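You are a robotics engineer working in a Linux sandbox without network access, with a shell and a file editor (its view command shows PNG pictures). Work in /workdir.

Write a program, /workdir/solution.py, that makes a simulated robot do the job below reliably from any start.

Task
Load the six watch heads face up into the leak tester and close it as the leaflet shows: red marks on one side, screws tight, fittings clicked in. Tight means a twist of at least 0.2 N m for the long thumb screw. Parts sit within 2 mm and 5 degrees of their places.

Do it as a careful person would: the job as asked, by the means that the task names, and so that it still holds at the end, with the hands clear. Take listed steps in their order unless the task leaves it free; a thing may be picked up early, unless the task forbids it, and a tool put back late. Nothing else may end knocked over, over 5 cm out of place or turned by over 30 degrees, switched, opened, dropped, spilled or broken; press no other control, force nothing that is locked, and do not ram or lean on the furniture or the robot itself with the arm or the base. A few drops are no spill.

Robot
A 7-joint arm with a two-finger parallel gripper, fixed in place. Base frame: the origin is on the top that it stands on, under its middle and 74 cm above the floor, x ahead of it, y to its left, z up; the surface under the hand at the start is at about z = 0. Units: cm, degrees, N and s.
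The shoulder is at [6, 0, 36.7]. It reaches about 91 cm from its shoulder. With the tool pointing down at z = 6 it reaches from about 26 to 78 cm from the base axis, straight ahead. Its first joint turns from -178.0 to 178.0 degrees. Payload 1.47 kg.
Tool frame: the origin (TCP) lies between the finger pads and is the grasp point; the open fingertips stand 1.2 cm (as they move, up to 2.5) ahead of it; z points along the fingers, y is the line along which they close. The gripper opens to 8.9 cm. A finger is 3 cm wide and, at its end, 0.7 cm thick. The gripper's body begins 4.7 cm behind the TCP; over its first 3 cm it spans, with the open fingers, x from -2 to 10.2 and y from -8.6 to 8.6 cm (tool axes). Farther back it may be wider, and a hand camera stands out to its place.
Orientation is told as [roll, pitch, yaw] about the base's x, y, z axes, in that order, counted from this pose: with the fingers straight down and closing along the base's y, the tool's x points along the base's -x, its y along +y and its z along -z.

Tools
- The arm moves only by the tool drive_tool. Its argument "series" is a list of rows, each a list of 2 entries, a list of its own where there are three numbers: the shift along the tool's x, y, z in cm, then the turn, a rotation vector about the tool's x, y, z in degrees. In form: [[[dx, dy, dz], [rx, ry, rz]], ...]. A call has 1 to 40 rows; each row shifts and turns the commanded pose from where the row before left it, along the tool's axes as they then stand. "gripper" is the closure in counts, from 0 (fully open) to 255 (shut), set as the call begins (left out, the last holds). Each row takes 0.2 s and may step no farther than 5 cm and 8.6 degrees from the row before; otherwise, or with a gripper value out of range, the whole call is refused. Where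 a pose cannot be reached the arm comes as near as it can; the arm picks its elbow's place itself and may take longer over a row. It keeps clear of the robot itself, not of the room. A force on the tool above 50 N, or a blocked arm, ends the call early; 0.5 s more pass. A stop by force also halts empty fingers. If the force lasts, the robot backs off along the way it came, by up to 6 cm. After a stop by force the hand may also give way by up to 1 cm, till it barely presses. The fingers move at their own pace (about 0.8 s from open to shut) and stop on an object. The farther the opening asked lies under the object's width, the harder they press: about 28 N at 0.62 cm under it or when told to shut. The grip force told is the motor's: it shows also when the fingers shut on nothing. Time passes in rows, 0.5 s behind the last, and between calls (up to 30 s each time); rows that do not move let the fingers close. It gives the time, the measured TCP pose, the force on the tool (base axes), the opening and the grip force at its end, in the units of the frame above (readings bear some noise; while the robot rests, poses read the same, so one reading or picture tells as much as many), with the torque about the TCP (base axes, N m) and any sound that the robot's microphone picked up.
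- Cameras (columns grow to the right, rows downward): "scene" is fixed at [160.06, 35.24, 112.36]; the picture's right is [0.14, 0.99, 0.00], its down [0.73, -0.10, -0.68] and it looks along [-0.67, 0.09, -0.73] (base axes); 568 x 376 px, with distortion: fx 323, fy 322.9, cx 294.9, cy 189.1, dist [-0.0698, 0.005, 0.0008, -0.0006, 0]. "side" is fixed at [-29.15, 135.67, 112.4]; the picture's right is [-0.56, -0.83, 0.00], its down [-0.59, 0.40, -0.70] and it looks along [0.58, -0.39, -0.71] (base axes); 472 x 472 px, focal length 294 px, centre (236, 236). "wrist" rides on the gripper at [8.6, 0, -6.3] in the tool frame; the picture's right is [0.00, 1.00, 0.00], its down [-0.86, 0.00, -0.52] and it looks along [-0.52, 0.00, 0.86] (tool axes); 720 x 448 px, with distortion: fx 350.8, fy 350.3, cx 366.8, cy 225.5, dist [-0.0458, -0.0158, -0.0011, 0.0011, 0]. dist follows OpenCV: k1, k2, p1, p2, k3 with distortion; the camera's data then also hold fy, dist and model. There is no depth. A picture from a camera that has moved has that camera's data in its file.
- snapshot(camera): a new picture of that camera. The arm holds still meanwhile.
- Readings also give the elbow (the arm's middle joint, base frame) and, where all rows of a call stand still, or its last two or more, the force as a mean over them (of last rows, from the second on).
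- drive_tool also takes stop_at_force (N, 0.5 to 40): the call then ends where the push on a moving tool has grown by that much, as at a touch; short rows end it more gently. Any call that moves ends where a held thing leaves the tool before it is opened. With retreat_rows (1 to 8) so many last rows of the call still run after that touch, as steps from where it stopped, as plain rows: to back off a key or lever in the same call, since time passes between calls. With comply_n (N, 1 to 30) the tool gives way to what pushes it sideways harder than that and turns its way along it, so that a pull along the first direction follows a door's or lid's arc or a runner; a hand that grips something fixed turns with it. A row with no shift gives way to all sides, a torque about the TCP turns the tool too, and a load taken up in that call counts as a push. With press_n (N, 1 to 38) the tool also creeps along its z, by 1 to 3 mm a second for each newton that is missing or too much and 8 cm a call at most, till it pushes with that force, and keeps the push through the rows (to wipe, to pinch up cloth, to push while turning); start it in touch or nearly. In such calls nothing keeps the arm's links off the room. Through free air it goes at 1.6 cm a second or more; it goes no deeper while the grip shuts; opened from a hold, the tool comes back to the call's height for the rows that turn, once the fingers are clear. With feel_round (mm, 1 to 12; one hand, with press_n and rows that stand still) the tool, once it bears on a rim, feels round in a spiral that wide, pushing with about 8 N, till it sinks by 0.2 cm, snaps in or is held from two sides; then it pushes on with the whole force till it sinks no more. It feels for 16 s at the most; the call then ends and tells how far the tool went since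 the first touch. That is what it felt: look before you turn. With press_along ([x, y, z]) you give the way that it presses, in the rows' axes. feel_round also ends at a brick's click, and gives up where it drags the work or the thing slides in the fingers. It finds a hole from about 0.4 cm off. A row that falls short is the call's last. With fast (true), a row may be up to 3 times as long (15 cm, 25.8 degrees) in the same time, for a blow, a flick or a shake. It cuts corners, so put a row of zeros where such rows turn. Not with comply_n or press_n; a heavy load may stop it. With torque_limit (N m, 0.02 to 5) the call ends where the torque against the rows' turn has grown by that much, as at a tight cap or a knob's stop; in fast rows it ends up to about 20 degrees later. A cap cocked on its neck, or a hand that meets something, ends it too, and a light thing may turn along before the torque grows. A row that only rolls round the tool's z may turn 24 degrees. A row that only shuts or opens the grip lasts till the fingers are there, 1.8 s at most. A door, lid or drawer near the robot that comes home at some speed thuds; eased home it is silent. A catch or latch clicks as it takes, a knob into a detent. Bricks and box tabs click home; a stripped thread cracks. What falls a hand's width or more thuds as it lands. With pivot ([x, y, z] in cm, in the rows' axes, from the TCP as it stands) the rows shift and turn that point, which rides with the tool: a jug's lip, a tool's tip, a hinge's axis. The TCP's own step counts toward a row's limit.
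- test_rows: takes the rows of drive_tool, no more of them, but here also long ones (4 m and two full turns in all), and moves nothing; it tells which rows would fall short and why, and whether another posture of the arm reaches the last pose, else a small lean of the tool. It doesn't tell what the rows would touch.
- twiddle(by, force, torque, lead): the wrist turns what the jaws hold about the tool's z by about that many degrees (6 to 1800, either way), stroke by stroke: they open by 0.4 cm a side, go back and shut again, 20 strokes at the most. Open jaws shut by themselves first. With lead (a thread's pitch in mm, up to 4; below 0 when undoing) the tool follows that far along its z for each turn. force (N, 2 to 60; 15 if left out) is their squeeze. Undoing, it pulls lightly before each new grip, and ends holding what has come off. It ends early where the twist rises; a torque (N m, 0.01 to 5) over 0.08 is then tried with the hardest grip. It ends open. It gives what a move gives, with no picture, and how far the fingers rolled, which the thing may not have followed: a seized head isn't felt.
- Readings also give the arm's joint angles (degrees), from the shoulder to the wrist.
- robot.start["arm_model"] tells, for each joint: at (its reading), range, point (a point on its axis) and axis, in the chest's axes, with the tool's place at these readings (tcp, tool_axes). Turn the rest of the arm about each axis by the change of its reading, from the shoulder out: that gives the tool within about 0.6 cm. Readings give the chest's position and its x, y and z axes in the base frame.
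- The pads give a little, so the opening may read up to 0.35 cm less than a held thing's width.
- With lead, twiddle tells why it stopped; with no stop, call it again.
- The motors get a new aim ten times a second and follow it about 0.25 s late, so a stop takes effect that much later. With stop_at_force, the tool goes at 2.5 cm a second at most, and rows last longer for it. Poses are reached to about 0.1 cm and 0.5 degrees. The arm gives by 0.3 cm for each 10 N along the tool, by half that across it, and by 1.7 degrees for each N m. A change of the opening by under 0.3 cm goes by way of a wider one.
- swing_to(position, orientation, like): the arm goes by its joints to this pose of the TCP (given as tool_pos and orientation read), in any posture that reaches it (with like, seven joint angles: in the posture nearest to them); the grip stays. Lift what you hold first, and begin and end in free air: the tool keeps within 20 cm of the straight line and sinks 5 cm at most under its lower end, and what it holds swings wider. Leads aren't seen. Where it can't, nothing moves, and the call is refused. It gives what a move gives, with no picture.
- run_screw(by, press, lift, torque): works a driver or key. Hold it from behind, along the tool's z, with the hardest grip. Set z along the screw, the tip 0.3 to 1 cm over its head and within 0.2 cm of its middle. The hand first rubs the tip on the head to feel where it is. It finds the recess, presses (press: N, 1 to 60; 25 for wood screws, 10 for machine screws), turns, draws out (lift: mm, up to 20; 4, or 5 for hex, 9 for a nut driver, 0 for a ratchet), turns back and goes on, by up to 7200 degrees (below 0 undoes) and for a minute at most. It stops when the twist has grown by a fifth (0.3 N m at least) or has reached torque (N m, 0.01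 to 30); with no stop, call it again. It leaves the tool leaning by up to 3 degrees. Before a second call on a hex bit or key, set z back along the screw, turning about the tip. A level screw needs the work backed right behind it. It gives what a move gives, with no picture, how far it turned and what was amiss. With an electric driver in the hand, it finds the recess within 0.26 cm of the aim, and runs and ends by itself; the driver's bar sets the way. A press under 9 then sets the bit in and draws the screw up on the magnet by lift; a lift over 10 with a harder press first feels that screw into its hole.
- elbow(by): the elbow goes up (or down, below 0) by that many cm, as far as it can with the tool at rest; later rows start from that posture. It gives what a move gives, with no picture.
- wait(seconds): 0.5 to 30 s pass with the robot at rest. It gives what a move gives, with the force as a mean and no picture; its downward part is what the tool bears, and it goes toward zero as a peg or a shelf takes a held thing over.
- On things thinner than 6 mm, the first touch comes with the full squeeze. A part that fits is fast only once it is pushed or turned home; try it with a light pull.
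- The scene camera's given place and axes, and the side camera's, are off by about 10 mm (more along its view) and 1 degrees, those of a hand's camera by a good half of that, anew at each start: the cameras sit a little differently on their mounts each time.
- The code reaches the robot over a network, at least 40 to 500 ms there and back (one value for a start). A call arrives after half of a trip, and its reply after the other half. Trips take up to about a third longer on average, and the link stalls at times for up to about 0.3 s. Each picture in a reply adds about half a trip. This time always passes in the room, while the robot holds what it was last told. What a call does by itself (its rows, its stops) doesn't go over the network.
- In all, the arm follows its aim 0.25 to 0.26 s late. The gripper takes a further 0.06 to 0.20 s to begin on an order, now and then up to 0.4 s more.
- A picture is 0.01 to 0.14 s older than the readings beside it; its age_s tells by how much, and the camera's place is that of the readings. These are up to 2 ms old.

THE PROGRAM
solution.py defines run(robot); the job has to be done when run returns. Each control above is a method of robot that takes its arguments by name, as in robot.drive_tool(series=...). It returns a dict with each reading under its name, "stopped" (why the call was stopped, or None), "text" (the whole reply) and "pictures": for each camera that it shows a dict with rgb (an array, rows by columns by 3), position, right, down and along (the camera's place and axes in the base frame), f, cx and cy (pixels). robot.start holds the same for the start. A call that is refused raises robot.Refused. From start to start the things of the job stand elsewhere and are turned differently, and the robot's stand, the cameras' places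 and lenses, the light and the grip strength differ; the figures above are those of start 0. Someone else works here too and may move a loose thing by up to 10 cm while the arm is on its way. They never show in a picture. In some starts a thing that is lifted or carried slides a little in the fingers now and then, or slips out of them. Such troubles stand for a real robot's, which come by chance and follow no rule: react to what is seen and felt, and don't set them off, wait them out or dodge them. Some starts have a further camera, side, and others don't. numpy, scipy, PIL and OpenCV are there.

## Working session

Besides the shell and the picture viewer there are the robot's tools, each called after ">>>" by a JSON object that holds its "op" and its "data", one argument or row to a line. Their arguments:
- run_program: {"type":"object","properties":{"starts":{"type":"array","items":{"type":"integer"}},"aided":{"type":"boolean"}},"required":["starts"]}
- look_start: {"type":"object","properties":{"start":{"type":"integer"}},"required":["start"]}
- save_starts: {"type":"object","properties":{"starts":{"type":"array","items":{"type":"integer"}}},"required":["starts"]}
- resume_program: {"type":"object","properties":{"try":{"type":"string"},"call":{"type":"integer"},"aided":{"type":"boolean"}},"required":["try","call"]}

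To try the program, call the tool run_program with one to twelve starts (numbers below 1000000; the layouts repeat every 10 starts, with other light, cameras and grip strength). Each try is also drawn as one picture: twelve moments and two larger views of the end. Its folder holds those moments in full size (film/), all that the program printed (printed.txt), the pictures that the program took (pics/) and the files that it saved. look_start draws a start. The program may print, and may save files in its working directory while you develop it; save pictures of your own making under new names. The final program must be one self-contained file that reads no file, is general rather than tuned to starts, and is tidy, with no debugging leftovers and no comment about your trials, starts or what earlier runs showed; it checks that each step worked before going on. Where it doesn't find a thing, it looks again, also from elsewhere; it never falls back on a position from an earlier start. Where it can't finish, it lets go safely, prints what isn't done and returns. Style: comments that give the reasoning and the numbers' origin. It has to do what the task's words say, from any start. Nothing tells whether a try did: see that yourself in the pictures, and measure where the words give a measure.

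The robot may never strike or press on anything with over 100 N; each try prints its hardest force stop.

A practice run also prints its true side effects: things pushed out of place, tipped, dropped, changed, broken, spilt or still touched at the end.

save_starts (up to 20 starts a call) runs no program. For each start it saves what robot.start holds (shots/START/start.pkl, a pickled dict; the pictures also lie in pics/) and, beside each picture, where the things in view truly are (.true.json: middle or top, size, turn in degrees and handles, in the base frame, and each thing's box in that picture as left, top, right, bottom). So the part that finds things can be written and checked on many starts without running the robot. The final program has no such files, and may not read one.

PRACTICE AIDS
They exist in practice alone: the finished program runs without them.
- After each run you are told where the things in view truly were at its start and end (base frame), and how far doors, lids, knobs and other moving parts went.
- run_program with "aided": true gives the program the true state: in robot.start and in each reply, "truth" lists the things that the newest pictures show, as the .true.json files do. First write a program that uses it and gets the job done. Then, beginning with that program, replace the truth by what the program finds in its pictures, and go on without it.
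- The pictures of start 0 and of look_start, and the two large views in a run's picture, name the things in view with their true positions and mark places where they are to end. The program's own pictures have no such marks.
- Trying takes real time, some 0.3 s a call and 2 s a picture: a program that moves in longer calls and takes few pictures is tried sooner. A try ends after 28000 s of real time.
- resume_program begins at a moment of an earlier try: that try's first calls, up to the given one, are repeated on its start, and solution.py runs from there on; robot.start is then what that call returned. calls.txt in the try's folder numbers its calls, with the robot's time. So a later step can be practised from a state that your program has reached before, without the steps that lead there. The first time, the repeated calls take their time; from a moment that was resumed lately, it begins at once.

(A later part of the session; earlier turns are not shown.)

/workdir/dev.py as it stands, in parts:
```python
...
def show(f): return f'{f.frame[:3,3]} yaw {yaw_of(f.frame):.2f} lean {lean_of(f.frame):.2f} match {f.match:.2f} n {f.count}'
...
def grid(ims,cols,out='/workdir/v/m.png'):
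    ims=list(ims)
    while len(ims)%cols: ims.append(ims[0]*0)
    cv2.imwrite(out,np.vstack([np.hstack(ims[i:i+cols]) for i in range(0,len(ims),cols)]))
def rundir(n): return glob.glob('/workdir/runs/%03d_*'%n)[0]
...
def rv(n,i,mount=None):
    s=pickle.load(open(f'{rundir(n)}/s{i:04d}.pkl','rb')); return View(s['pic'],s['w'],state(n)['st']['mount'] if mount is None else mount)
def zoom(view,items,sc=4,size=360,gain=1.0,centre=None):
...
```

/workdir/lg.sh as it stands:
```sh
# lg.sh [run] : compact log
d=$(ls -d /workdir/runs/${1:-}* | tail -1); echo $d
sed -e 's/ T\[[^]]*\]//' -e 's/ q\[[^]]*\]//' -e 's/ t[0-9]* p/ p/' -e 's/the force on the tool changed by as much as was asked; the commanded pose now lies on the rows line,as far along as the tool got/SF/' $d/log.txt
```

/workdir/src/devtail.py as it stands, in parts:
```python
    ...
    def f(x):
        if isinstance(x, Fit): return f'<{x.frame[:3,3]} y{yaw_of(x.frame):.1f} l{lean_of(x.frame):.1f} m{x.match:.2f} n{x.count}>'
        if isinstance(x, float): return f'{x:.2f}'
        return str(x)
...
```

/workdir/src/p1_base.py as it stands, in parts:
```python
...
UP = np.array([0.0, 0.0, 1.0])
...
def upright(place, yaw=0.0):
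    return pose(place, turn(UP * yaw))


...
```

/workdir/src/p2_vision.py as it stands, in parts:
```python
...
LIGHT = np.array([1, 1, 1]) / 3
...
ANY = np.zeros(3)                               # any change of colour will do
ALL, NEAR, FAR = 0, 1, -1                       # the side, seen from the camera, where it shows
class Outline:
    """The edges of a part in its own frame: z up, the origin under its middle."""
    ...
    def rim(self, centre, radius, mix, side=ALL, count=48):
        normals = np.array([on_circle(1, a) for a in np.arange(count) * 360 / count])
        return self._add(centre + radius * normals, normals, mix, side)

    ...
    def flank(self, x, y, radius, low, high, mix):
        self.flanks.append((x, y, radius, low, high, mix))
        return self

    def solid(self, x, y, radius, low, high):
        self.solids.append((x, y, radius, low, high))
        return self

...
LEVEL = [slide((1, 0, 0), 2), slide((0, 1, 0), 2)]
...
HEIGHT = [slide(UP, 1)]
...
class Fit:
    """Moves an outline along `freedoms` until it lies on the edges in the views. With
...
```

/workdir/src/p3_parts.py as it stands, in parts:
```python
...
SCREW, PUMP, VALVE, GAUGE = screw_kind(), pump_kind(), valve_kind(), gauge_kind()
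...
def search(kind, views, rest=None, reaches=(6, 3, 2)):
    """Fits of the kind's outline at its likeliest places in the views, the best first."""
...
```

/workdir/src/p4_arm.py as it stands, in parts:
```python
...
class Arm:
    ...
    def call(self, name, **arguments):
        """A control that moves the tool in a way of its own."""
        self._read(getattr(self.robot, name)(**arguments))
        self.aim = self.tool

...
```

>>> {"op": "resume_program", "data": {
  "try": "009_start2",
  "call": 171,
  "aided": true
}}

```text
start 2: the program ran to its end; ended at 1361 s after 236 calls; force stops 0; side effects: none; picture: runs/015_start2/film.png
truly, at the start (base frame, cm): round watch rack middle [0.7, -46.5, 1.8], turned 1.0 degrees; round watch rack middle [15.1, -46.3, 1.8], turned 1.0 degrees; clear chamber tube middle [15.9, -31.7, 3.1], turned 1.0 degrees; blue chamber lid middle [0.3, -31.9, 2.2], turned 1.0 degrees; sealed watch head middle [51.8, -50.7, 1.5], turned 68.0 degrees; sealed watch head middle [59.3, -51.1, 1.5], turned 91.0 degrees; sealed watch head middle [66.7, -51.4, 1.5], turned 114.0 degrees; sealed watch head middle [52.1, -43.8, 1.5], turned 137.0 degrees; sealed watch head middle [59.5, -44.1, 1.5], turned 160.0 degrees; sealed watch head middle [67.0, -44.4, 1.5], turned -177.0 degrees; long thumb screw middle [51.8, -29.0, 4.4], turned -2.0 degrees; long thumb screw middle [57.4, -29.3, 4.4], turned -2.0 degrees; long thumb screw middle [63.0, -29.5, 4.4], turned -2.0 degrees; long thumb screw middle [68.6, -29.7, 4.4], turned -2.0 degrees; pressure gauge middle [59.9, -36.4, 2.4], turned -2.0 degrees; red bleed valve middle [52.4, -36.1, 2.3], turned -2.0 degrees
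truly, at the end (base frame, cm): round watch rack middle [34.0, -35.8, 2.4], turned 2.0 degrees; clear chamber tube middle [34.0, -35.8, 3.7], turned 2.0 degrees; blue chamber lid middle [34.1, -35.8, 7.2], turned 2.0 degrees; long thumb screw middle [39.3, -30.2, 5.2], turned -7.0 degrees; long thumb screw middle [28.8, -41.4, 5.2], turned -103.0 degrees; long thumb screw middle [39.6, -41.0, 5.2], turned -48.0 degrees; long thumb screw middle [28.5, -30.6, 5.2], turned -43.0 degrees; pressure gauge middle [34.1, -35.8, 9.5], turned 9.0 degrees; red bleed valve middle [30.1, -36.0, 8.9], turned -52.0 degrees; black hand pump middle [38.1, -35.7, 11.4], turned -21.0 degrees; leak tester base middle [34.0, -35.8, 1.2], turned 2.0 degrees; leak tester leaflet middle [40.9, -9.5, 13.3], turned 3.0 degrees; fittings board middle [59.7, -40.9, 3.2], turned -2.0 degrees; chamber parts board middle [7.8, -38.6, 0.3], turned 1.0 degrees
```

```bash
cd /workdir; sh lg.sh | grep -E '^#|twidd|press|stopped|heard|Error|line' | grep -v '^# sink' | cut -c1-250
```

```text
# === STEP 12 drop_screw  call 171
#T round watch rack [34.0, -36.0, 4.2] yaw 0.0 tilt 0 z [3.0, 5.4]
#T round watch rack [34.0, -36.0, 2.4] yaw 0.0 tilt 0 z [1.2, 3.6]
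#T clear chamber tube [33.9, -35.9, 3.7] yaw 1.0 tilt 0 z [1.2, 6.2]
#T blue chamber lid [33.9, -35.9, 7.2] yaw 0.0 tilt 0 z [5.6, 8.8]
#T sealed watch head [36.4, -37.4, 3.8] yaw 121.0 tilt 0 z [3.3, 4.4]
#T sealed watch head [36.4, -37.5, 2.0] yaw 169.0 tilt 0 z [1.5, 2.6]
#T long thumb screw [51.8, -29.0, 4.4] yaw -2.0 tilt 0 z [0.8, 7.9]
#T long thumb screw [57.4, -29.3, 4.4] yaw -2.0 tilt 0 z [0.8, 7.9]
#T long thumb screw [63.0, -29.5, 4.4] yaw -2.0 tilt 0 z [0.8, 7.9]
#T long thumb screw [68.6, -29.7, 4.4] yaw -2.0 tilt 0 z [0.8, 7.9]
#T pressure gauge [59.9, -36.4, 2.4] yaw -2.0 tilt 0 z [0.8, 4.0]
#T red bleed valve [52.4, -36.1, 2.3] yaw -2.0 tilt 0 z [0.8, 3.7]
#T black hand pump [67.4, -36.7, 4.8] yaw -2.0 tilt 0 z [0.8, 8.7]
#T fittings board [59.7, -40.9, 3.2] yaw -2.0 tilt 0 z [0.0, 6.3]
#T leak tester leaflet [40.9, -9.5, 13.3] yaw 3.0 tilt 0 z [0.0, 26.5]
#T leak tester base [34.0, -36.0, 1.2] yaw 0.0 tilt 0 z [0.0, 2.4]
# spot thumb screw <[ 51.75 -29.06   0.8 ] y-0.0 l0.0 m1.00 n53> [ 0.   -0.05  0.  ]
#T long thumb screw [39.4, -30.6, 12.2] yaw -13.0 tilt 0 z [8.6, 15.7]
#T chamber parts board [7.8, -38.6, 0.3] yaw 1.0 tilt 0 z [0.0, 0.6]
#T yellow plug [75.9, -15.7, 0.5] yaw 0.0 tilt 90 z [0.0, 1.0]
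# held <[ 39.34 -30.54   8.65] y-10.3 l0.0 m0.94 n81> [0.05 0.   0.  ] [-0.   -0.47 -0.  ]
186 drive {n9,sf4} p[39.42,-30.64,10.25] o[-0.3,0.6,139.6] F[1.2,0.1,0.5] w2.58 stopped in row 6: SF
#T long thumb screw [39.4, -30.6, 5.8] yaw -12.0 tilt 0 z [2.3, 9.4]
# spot thumb screw <[ 39.35 -30.61   2.3 ] y-10.0 l0.0 m0.94 n52> [-0.02  0.01  0.  ]
# spot lid <[ 33.9  -35.94   5.6 ] y-1.0 l0.0 m0.89 n222> [-0.07  0.08  0.  ]
# === STEP 13 drop_screw  call 191
# spot thumb screw <[ 57.36 -29.29   0.8 ] y-0.0 l0.0 m1.00 n52> [ 0.01 -0.03  0.  ]
#T long thumb screw [28.3, -41.3, 12.1] yaw -33.0 tilt 0 z [8.5, 15.6]
# held <[ 28.21 -41.32   8.58] y-31.2 l0.5 m0.95 n81> [0.06 0.   0.01] [ 0.   -0.55 -0.  ]
210 drive {n9,sf4} p[28.66,-41.51,10.44] o[-0.2,0.7,118.4] F[-0.6,1.1,0.8] w2.56 stopped in row 6: SF
#T long thumb screw [28.6, -41.4, 5.8] yaw -33.0 tilt 0 z [2.3, 9.4]
# spot thumb screw <[ 28.56 -41.43   2.3 ] y-31.0 l0.0 m0.92 n53> [-0.   -0.01  0.  ]
# spot lid <[ 33.92 -36.03   5.6 ] y-0.1 l0.0 m0.98 n221> [ 0.02 -0.08  0.  ]
# === STEP 14 drop_screw  call 215
#T yellow plug [80.5, -15.6, 0.5] yaw 0.0 tilt 90 z [0.0, 0.9]
# spot thumb screw <[ 62.94 -29.53   0.8 ] y-0.0 l0.0 m1.00 n53> [-0.01 -0.03  0.  ]
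#T long thumb screw [39.4, -41.5, 12.2] yaw -22.0 tilt 0 z [8.7, 15.8]
# held <[ 39.35 -41.56   8.72] y-20.2 l0.4 m0.74 n82> [0.08 0.   0.02] [-0.   -0.66 -0.  ]
232 drive {n10,sf4} p[39.48,-41.59,10.5] o[0.2,1.0,129.7] F[0.1,-0.3,-0.1] w2.59 stopped in row 7: SF
#T blue chamber lid [34.0, -36.1, 7.2] yaw 0.0 tilt 0 z [5.6, 8.8]
#T long thumb screw [39.4, -41.4, 5.8] yaw -21.0 tilt 0 z [2.3, 9.4]
# spot thumb screw <[ 39.3  -41.45   2.3 ] y-20.1 l0.0 m0.83 n52> [-0.06 -0.02  0.  ]
# spot lid <[ 33.93 -36.07   5.6 ] y-0.3 l0.0 m0.80 n210> [ 0.01 -0.04  0.  ]
# === STEP 15 drop_screw  call 237
#T black plug [85.9, -15.5, 0.6] yaw 0.0 tilt 90 z [0.0, 1.1]
#T black plug [90.5, -15.5, 0.6] yaw 0.0 tilt 90 z [0.0, 1.1]
# spot thumb screw <[ 68.5  -29.78   0.8 ] y-0.0 l0.0 m1.00 n53> [-0.04 -0.03  0.  ]
#T long thumb screw [28.7, -30.7, 12.3] yaw -23.0 tilt 0 z [8.7, 15.8]
# held <[ 28.67 -30.7    8.75] y-20.7 l0.2 m0.98 n81> [ 0.05  0.   -0.01] [-0.  -0.4 -0. ]
254 drive {n8,sf4} p[28.67,-30.8,10.39] o[0.0,0.7,129.1] F[0.2,1.1,1.1] w2.57 stopped in row 5: SF
#T long thumb screw [28.5, -30.6, 5.8] yaw -22.0 tilt 0 z [2.3, 9.4]
# spot thumb screw <[ 28.51 -30.64   2.3 ] y-20.3 l0.0 m1.00 n53> [-0.06 -0.02  0.  ]
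# spot lid <[ 33.93 -36.1    5.6 ] y-0.1 l0.0 m1.00 n140> [-0.   -0.03  0.  ]
# === STEP 16 turn_screw  call 259
# spot thumb screw <[ 39.3  -30.64   2.3 ] y-0.0 l0.0 m0.92 n53> [-0.05 -0.02  0.  ]
265 twidd {by: 1800,lead: 1.0,torque: 0.3} p[39.38,-30.61,10.62] o[-0.8,-0.6,-63.7] F[0.2,-0.4,-0.2] w3.86 fingers rolled: 1100.0 | strokes: 7
266 twidd {by: 800.0,lead: 1.0,torque: 0.3} p[39.39,-30.59,10.44] o[0.2,1.2,35.5] F[-0.1,1.0,-0.1] w3.86 fingers rolled: 800.0 | strokes: 6
#T long thumb screw [39.3, -30.6, 5.3] yaw -112.0 tilt 0 z [1.8, 8.9]
# spot thumb screw <[ 39.3  -30.64   1.7 ] y-0.0 l0.0 m0.91 n53> [ 0.    0.   -0.07]
# TURNED (5.4, 5.4) 1900.00 False 1.70
# === STEP 17 turn_screw  call 270
# spot thumb screw <[ 28.52 -41.48   2.3 ] y-0.0 l0.0 m0.98 n53> [-0.04 -0.05  0.  ]
276 twidd {by: 1800,lead: 1.0,torque: 0.3} p[28.53,-41.38,10.52] o[0.2,-0.2,-82.0] F[-0.4,0.7,-0.3] w3.86 fingers rolled: 1100.0 | strokes: 7
277 twidd {by: 1800,lead: 1.0,torque: 0.3} p[28.53,-41.38,10.25] o[0.0,0.2,-82.6] F[-0.3,-0.5,1.2] w3.88 fingers rolled: 900.0 | strokes: 6
278 twidd {by: 1600.0,lead: 1.0,torque: 0.3} p[28.57,-41.52,10.18] o[0.1,-0.3,102.2] F[-1.1,-0.2,-0.2] w3.88 fingers rolled: 234.0 | strokes: 4 | stopped: the twist at the wrist rose to the torque asked for
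#T long thumb screw [28.5, -41.4, 5.2] yaw -105.0 tilt 0 z [1.7, 8.8]
# spot thumb screw <[ 28.52 -41.48   1.73] y-0.0 l0.0 m0.92 n53> [0.   0.   0.05]
# TURNED (-5.4, -5.4) 2234.00 True 1.73
# === STEP 18 turn_screw  call 282
# spot thumb screw <[ 39.28 -30.63   1.7 ] y-0.0 l0.0 m0.89 n53> [-0.02  0.01  0.  ]
288 twidd {by: 1800,lead: 1.0,torque: 0.3} p[39.34,-30.66,10.09] o[0.3,0.0,82.9] F[-0.1,0.1,0.2] w3.87 fingers rolled: 229.0 | strokes: 4 | stopped: the twist at the wrist rose to the torque asked for
# spot thumb screw <[ 39.28 -30.63   1.65] y-0.0 l0.0 m0.91 n53> [0.   0.   0.01]
# TURNED (5.4, 5.4) 229.00 True 1.65
# === STEP 19 turn_screw  call 292
# spot thumb screw <[ 39.29 -41.43   2.3 ] y-0.0 l0.0 m0.85 n53> [-0.01  0.02  0.  ]
298 twidd {by: 1800,lead: 1.0,torque: 0.3} p[39.33,-41.45,10.5] o[0.4,-0.2,-61.4] F[0.7,-0.4,1.1] w3.83 fingers rolled: 1090.0 | strokes: 7
299 twidd {by: 1800,lead: 1.0,torque: 0.3} p[39.34,-41.44,10.33] o[-0.3,-0.4,-61.8] F[0.9,-0.5,1.0] w3.83 fingers rolled: 900.0 | strokes: 6
300 twidd {by: 1610.0,lead: 1.0,torque: 0.3} p[39.31,-41.39,10.28] o[0.1,0.4,95.9] F[0.1,-0.2,-0.4] w3.83 fingers rolled: 184.0 | strokes: 4 | stopped: the twist at the wrist rose to the torque asked for
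#T long thumb screw [39.3, -41.4, 5.2] yaw -50.0 tilt 0 z [1.7, 8.8]
# spot thumb screw <[ 39.29 -41.43   1.67] y-0.0 l0.0 m0.79 n53> [ 0.    0.   -0.02]
# TURNED (5.4, -5.4) 2174.00 True 1.67
# === STEP 20 turn_screw  call 304
# spot thumb screw <[ 28.52 -30.65   2.3 ] y-0.0 l0.0 m1.00 n53> [ 0.01 -0.01  0.  ]
310 twidd {by: 1800,lead: 1.0,torque: 0.3} p[28.49,-30.62,10.55] o[0.8,0.7,-74.1] F[-0.3,-0.3,-0.2] w3.83 fingers rolled: 1100.0 | strokes: 7
311 twidd {by: 1800,lead: 1.0,torque: 0.3} p[28.48,-30.62,10.31] o[0.6,0.2,-74.5] F[0.3,-0.2,0.9] w3.83 fingers rolled: 900.0 | strokes: 6
312 twidd {by: 1600.0,lead: 1.0,torque: 0.3} p[28.48,-30.62,10.25] o[-0.3,-0.3,100.8] F[0.3,0.0,0.3] w3.83 fingers rolled: 184.0 | strokes: 4 | stopped: the twist at the wrist rose to the torque asked for
#T long thumb screw [28.5, -30.6, 5.2] yaw -45.0 tilt 0 z [1.7, 8.8]
# spot thumb screw <[ 28.52 -30.65   1.74] y-0.0 l0.0 m0.92 n53> [0.   0.   0.05]
# TURNED (-5.4, 5.4) 2184.00 True 1.74
# === STEP 21 turn_screw  call 316
# spot thumb screw <[ 28.5  -41.5    1.73] y-0.0 l0.0 m0.96 n53> [-0.02 -0.02  0.  ]
322 twidd {by: 360,lead: 1.0,torque: 0.3} p[28.54,-41.49,10.17] o[0.1,0.0,104.2] F[0.7,0.1,1.0] w3.83 fingers rolled: 1.0 | strokes: 2 | stopped: the twist at the wrist rose to the torque asked for
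# spot thumb screw <[ 28.5  -41.5    1.78] y-0.0 l0.0 m0.89 n53> [0.   0.   0.04]
# TURNED (-5.4, -5.4) 1.00 True 1.78
# === STEP 22 turn_screw  call 326
# spot thumb screw <[ 39.2  -30.61   1.65] y-0.0 l0.0 m0.92 n53> [-0.07  0.01  0.  ]
332 twidd {by: 360,lead: 1.0,torque: 0.3} p[39.19,-30.48,10.18] o[0.0,0.1,126.5] F[-0.7,0.7,0.7] w3.87 fingers rolled: 2.0 | strokes: 2 | stopped: the twist at the wrist rose to the torque asked for
# spot thumb screw <[ 39.2  -30.61   1.66] y-0.0 l0.0 m0.89 n53> [0.   0.   0.01]
# TURNED (5.4, 5.4) 2.00 True 1.66
# === STEP 23 turn_screw  call 336
# spot thumb screw <[ 39.28 -41.42   1.67] y-0.0 l0.0 m0.87 n53> [-0.01  0.01  0.  ]
342 twidd {by: 360,lead: 1.0,torque: 0.3} p[39.31,-41.4,10.08] o[-0.1,-0.1,117.4] F[-0.1,-0.2,0.5] w3.85 fingers rolled: 2.0 | strokes: 2 | stopped: the twist at the wrist rose to the torque asked for
# spot thumb screw <[ 39.28 -41.42   1.71] y-0.0 l0.0 m0.79 n53> [0.   0.   0.04]
# TURNED (5.4, -5.4) 2.00 True 1.71
# === STEP 24 click_in hand pump call 346
# spot lid <[ 33.92 -36.06   5.6 ] y-0.1 l0.0 m0.83 n113> [-0.01  0.04  0.  ]
# spot hand pump <[ 67.29 -36.75   0.8 ] y-0.0 l0.0 m0.93 n73> [-0.04 -0.03  0.  ]
#T black hand pump [38.0, -36.0, 13.7] yaw -22.0 tilt 1 z [9.7, 17.7]
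# held <[ 37.9  -36.08   9.77] y-20.1 l0.2 m0.49 n80> [ 0.02 -0.    0.04] [-0.   -0.18  0.  ]
358 drive {n15,sf4} p[37.75,-35.86,15.75] o[0.5,5.1,130.2] F[1.6,0.0,-2.7] w2.37 heard: snap | stopped in row 14: SF
359 drive {n10,press_n: 18,feel_round: 3} p[37.84,-35.51,15.68] o[-2.8,4.9,128.3] F[0.2,2.2,-0.1] w2.37 the tool went since the first touch: [0.09,0.34,-0.09] | stopped in row 10: it sank and bears again,or is held from two sides; the commanded pose 
# pressed [ 0.4   0.61 -0.19] time: 1268.8
stopped in row 10: it sank and bears again, or is held from two sides; the commanded pose is now the measured one
361 drive {n7,sf5} p[37.84,-35.5,15.69] o[-2.7,4.9,128.3] F[-0.4,0.1,-1.0] w2.37 stopped in row 4: SF
# pulled [ 0.39  0.61 -0.18]
#T round watch rack [34.0, -35.8, 2.4] yaw 2.0 tilt 0 z [1.2, 3.6]
#T blue chamber lid [34.1, -35.8, 7.2] yaw 2.0 tilt 0 z [5.6, 8.8]
#T long thumb screw [39.3, -30.2, 5.2] yaw -7.0 tilt 0 z [1.7, 8.8]
#T long thumb screw [28.8, -41.4, 5.2] yaw -103.0 tilt 0 z [1.7, 8.8]
#T long thumb screw [39.6, -41.0, 5.2] yaw -48.0 tilt 0 z [1.7, 8.8]
#T black hand pump [38.1, -35.7, 11.4] yaw -21.0 tilt 0 z [7.4, 15.3]
#T leak tester base [34.0, -35.8, 1.2] yaw 2.0 tilt 0 z [0.0, 2.4]
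# spot hand pump <[ 38.04 -35.78   7.45] y-20.1 l0.0 m0.73 n70> [0.13 0.29 0.  ]
# === STEP 25 click_in bleed valve call 365
# spot lid <[ 34.   -35.85   5.6 ] y1.7 l0.0 m0.92 n171> [0.09 0.21 0.  ]
#T round watch rack [34.0, -35.8, 4.2] yaw 2.0 tilt 0 z [3.0, 5.4]
#T sealed watch head [36.5, -37.1, 3.8] yaw 123.0 tilt 0 z [3.3, 4.4]
#T sealed watch head [36.5, -37.2, 2.0] yaw 171.0 tilt 0 z [1.5, 2.6]
# spot bleed valve <[ 52.29 -36.1    0.8 ] y-0.0 l0.0 m1.00 n54> [-0.06 -0.04  0.  ]
#T red bleed valve [30.1, -36.1, 11.3] yaw -51.0 tilt 0 z [9.9, 12.8]
# held <[ 30.08 -36.14   9.91] y-48.4 l0.0 m1.00 n29> [0.   0.   0.02] [-0. -0. -0.]
377 drive {n16,sf4} p[30.07,-35.87,11.97] o[0.1,0.1,91.7] F[0.2,-0.7,-0.2] w1.77 stopped in row 6: SF
378 drive {n12,sf4} p[30.07,-35.86,11.81] o[0.0,0.1,91.6] F[1.4,-0.5,-0.3] w1.77 stopped in row 6: SF
379 drive {n10,sf4} p[30.08,-35.87,11.77] o[0.1,0.1,91.7] F[0.9,-0.2,-0.9] w1.77 stopped in row 4: SF
380 drive {n10,press_n: 18,feel_round: 3} p[30.06,-35.82,11.06] o[-0.3,0.6,91.5] F[0.0,-0.6,-1.9] w1.77 the tool went since the first touch: [-0.02,0.04,-0.6] | heard: snap | stopped in row 10: it sank and bears again,or is held from two sides; the c
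# pressed [ 0.08  0.03 -0.21] time: 1315.5
heard: snap
stopped in row 10: it sank and bears again, or is held from two sides; the commanded pose is now the measured one
382 drive {n6,sf5} p[30.06,-35.82,11.06] o[-0.2,0.6,91.6] F[1.2,-0.6,0.8] w1.77 stopped in row 4: SF
# pulled [ 0.07  0.03 -0.21]
#T red bleed valve [30.1, -35.9, 8.9] yaw -52.0 tilt 1 z [7.4, 10.3]
# spot bleed valve <[ 30.03 -35.99   7.45] y-48.3 l0.0 m0.76 n55> [ 0.02 -0.02  0.  ]
# === STEP 26 click_in pressure gauge call 386
# spot lid <[ 34.03 -35.87   5.6 ] y1.6 l0.0 m0.87 n164> [ 0.03 -0.02  0.  ]
#T sealed watch head [34.0, -32.9, 3.8] yaw 52.0 tilt 0 z [3.3, 4.4]
# spot pressure gauge <[ 59.81 -36.44   0.8 ] y-0.0 l0.0 m0.73 n90> [-0.04 -0.06  0.  ]
#T pressure gauge [34.0, -35.8, 12.1] yaw 9.0 tilt 0 z [10.4, 13.7]
# held <[ 33.94 -35.81  10.49] y11.5 l0.0 m0.38 n68> [ 0.   -0.    0.02] [ 0. -0.  0.]
400 drive {n14,sf4} p[34.0,-35.89,11.89] o[-0.5,0.0,151.4] F[0.1,0.9,1.6] w4.16 stopped in row 13: SF
401 drive {n10,press_n: 18,feel_round: 3} p[34.03,-35.82,11.77] o[-0.3,-0.3,151.6] F[0.8,0.1,0.4] w4.16 the tool went since the first touch: [0.02,0.05,-0.08] | heard: snap | stopped in row 5: it sank and bears again,or is held from two sides; the co
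# pressed [ 0.04  0.05 -0.24] time: 1353.5
heard: snap
stopped in row 5: it sank and bears again, or is held from two sides; the commanded pose is now the measured one
403 drive {n6,sf5} p[34.03,-35.82,11.77] o[-0.2,-0.3,151.6] F[0.0,0.3,-0.1] w4.16 stopped in row 3: SF
# pulled [ 0.04  0.05 -0.24]
#T pressure gauge [34.1, -35.8, 9.5] yaw 9.0 tilt 0 z [7.9, 11.1]
# spot pressure gauge <[ 34.14 -35.91   8.05] y11.6 l0.0 m0.64 n77> [ 0.11 -0.04  0.  ]
```

```bash
cd /workdir; sh lg.sh | grep -B1 -E 'spot (pressure|hand pump|bleed)|# held' | grep -v '#T' | grep snap; sh lg.sh | grep -n snap | tail -14; cat > t9.py <<'EOF'
exec(open('dev.py').read())
import re
L=open(rundir(15)+'/log.txt').read().split('\n')
ims=[];last=None;kind=None
for l in L:
    if l.endswith(' snap') and l[0]!='#' and len(l)<12: last=int(l.split()[0])
    if 'STEP' in l: kind={'hand pump':PUMP,'bleed valve':VALVE,'pressure gauge':GAUGE}.get(re.sub(r'.*click_in (.*) call.*',r'\1',l))
    if kind and (l.startswith('# held') or l.startswith('# spot '+kind.name)):
        p=np.array(re.search(r'<\[([^]]*)\]',l).group(1).split(),float)
        v=rv(15,last); fr=upright(p)
        ims.append(zoom(v,[(kind.outline,fr)],sc=2.2 if kind is PUMP or 'held' in l else 4,size=420,gain=1.5,centre=p+UP*(4 if kind is PUMP else 2.5)))
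grid(ims,3)
EOF
python3 t9.py
```

```text
349 snap
296:358 drive {n15,sf4} p[37.75,-35.86,15.75] o[0.5,5.1,130.2] F[1.6,0.0,-2.7] w2.37 heard: snap | stopped in row 14: SF
320:365 snap
330:366 snap
333:368 snap
344:375 snap
355:380 drive {n10,press_n: 18,feel_round: 3} p[30.06,-35.82,11.06] o[-0.3,0.6,91.5] F[0.0,-0.6,-1.9] w1.77 the tool went since the first touch: [-0.02,0.04,-0.6] | heard: snap | stopped in row 10: it sank and bears again,or is held from two sides; the commanded pose is now the measured one
370:heard: snap
378:386 snap
382:387 snap
385:389 snap
394:396 snap
403:401 drive {n10,press_n: 18,feel_round: 3} p[34.03,-35.82,11.77] o[-0.3,-0.3,151.6] F[0.8,0.1,0.4] w4.16 the tool went since the first touch: [0.02,0.05,-0.08] | heard: snap | stopped in row 5: it sank and bears again,or is held from two sides; the commanded pose is now the measured one
418:heard: snap
426:407 snapTraceback (most recent call last):
  File "/workdir/t9.py", line 6, in <module>
    if l.endswith(' snap') and l[0]!='#' and len(l)<12: last=int(l.split()[0])
                                                             ~~~^^^^^^^^^^^^^^
ValueError: invalid literal for int() with base 10: 'heard:'
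```

View /workdir/v/m.png

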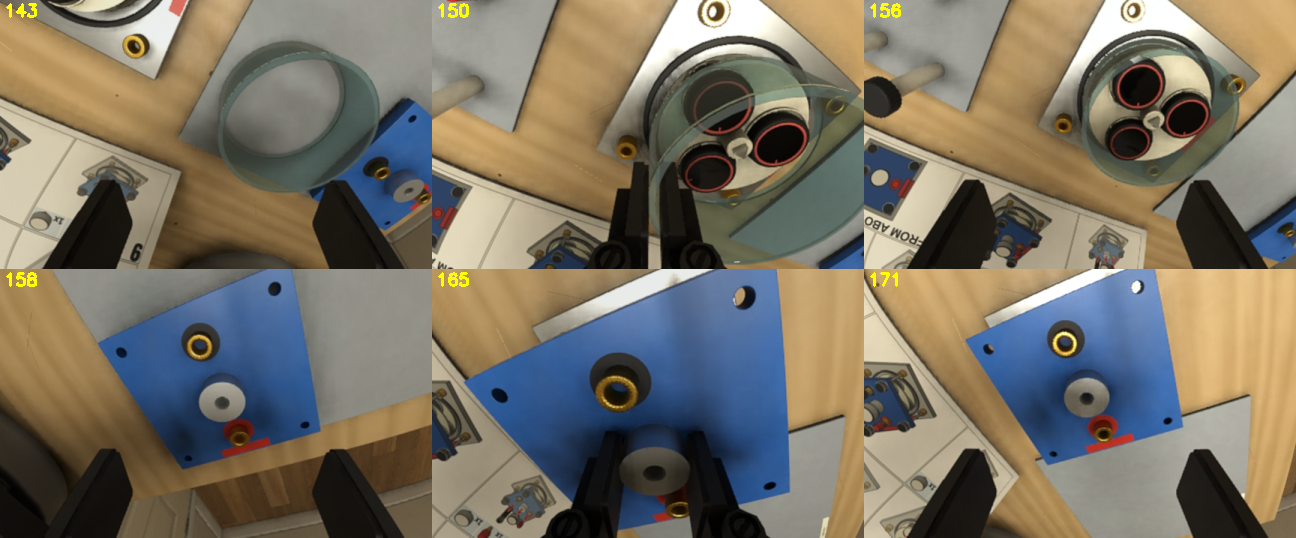

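```bash
cd /workdir; sed -i "s/if l.endswith(' snap') and l\[0\]!='#' and len(l)<12:/if re.fullmatch(r'\\\\d+ snap',l):/" t9.py; python3 t9.py
```

```text
(no output)
```

View /workdir/v/m.png

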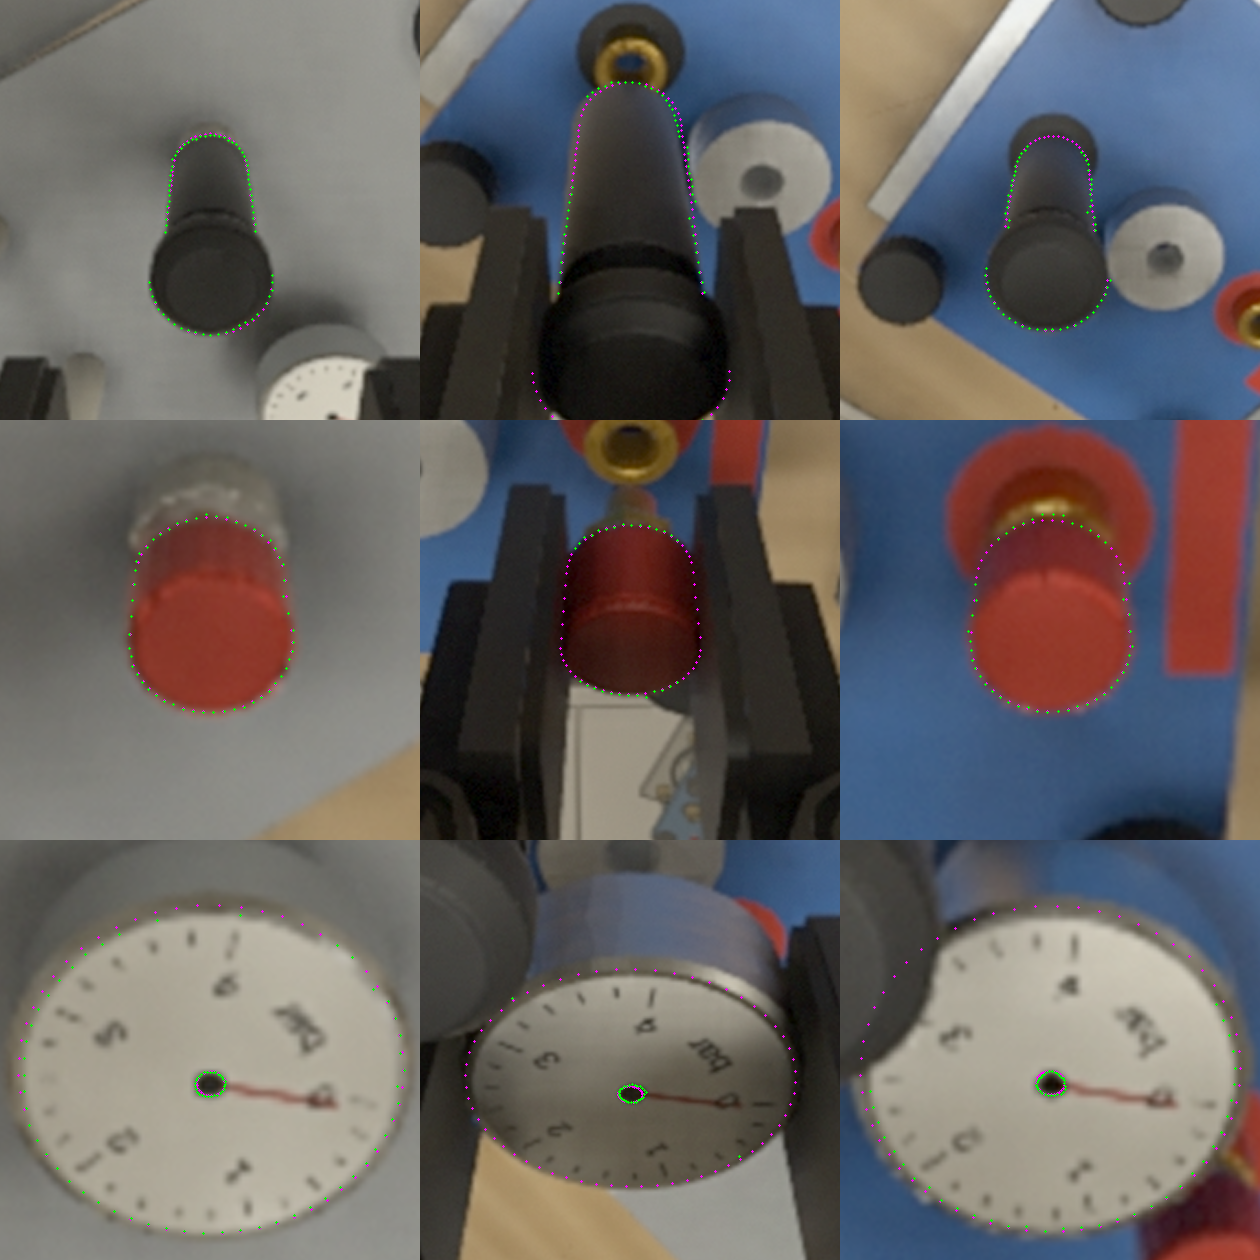

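```bash
cd /workdir; cat > t10.py <<'EOF'
exec(open('dev.py').read())
C=[(389,(59.81,-36.44,0.8),LEVEL),(396,(33.94,-35.81,10.49),HEIGHT),(407,(34.14,-35.91,7.9),LEVEL)]
for r in (1.86,1.89,1.92,1.95,1.975):
  for z in (3.13,3.18):
    o=Outline().rim((0,0,z),r,LIGHT,count=60).rim((0,0,3.18),0.155,-LIGHT,count=30)
    print(r,z,[f'{f.match:.2f} {f.frame[:3,3]}' for f in [Fit(o,upright(p),[rv(15,n)],fr) for n,p,fr in C]])
for r in (0.96,0.98,1.0,1.02):
    o=Outline().rim((0,0,1.18),r,ANY,NEAR).flank(0,0,r,1.2,6.3,ANY).solid(0,0,1.18,7.1,7.6)
    for n,p in ((15,356),(12,343)):
        v=rv(n,p); f=Fit(o,upright((37.9,-36.08,9.75)),[v],LEVEL+HEIGHT); print(r,show(f))
EOF
python3 t10.py
```

```text
1.86 3.13 ['0.54 [ 59.817 -36.428   0.8  ]', '0.63 [ 33.94  -35.81   10.473]', '0.56 [ 34.038 -35.883   7.9  ]']
1.86 3.18 ['0.52 [ 59.812 -36.427   0.8  ]', '0.46 [ 33.94  -35.81   10.455]', '0.63 [ 34.034 -35.881   7.9  ]']
1.89 3.13 ['0.72 [ 59.804 -36.42    0.8  ]', '0.68 [ 33.94  -35.81   10.489]', '0.84 [ 34.024 -35.868   7.9  ]']
1.89 3.18 ['0.87 [ 59.811 -36.425   0.8  ]', '0.62 [ 33.94  -35.81   10.465]', '0.92 [ 34.034 -35.876   7.9  ]']
1.92 3.13 ['0.93 [ 59.786 -36.413   0.8  ]', '0.49 [ 33.94  -35.81   10.493]', '0.91 [ 34.013 -35.858   7.9  ]']
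1.92 3.18 ['0.93 [ 59.803 -36.426   0.8  ]', '0.66 [ 33.94  -35.81   10.482]', '0.91 [ 34.032 -35.867   7.9  ]']
1.95 3.13 ['0.78 [ 59.798 -36.426   0.8  ]', '0.43 [ 33.94  -35.81   10.485]', '0.77 [ 34.03  -35.858   7.9  ]']
1.95 3.18 ['0.91 [ 59.805 -36.434   0.8  ]', '0.56 [ 33.94  -35.81   10.496]', '0.80 [ 34.041 -35.859   7.9  ]']
1.975 3.13 ['0.74 [ 59.811 -36.436   0.8  ]', '0.44 [ 33.94 -35.81  10.48]', '0.61 [ 34.045 -35.863   7.9  ]']
1.975 3.18 ['0.63 [ 59.809 -36.441   0.8  ]', '0.42 [ 33.94 -35.81  10.49]', '0.52 [ 34.048 -35.858   7.9  ]']
0.96 [ 38.243 -36.388  10.722] yaw -0.00 lean 0.00 match 0.59 n 61
0.96 [ 38.246 -36.407  10.781] yaw -0.00 lean 0.00 match 0.65 n 63
0.98 [ 38.148 -36.276  10.442] yaw -0.00 lean 0.00 match 0.62 n 60
0.98 [ 38.145 -36.285  10.484] yaw -0.00 lean 0.00 match 0.68 n 63
1.0 [ 38.073 -36.186  10.226] yaw -0.00 lean 0.00 match 0.60 n 60
1.0 [ 38.071 -36.2    10.28 ] yaw -0.00 lean 0.00 match 0.66 n 62
1.02 [ 38.008 -36.115  10.057] yaw -0.00 lean 0.00 match 0.58 n 60
1.02 [ 37.982 -36.091  10.024] yaw -0.00 lean 0.00 match 0.68 n 62
```

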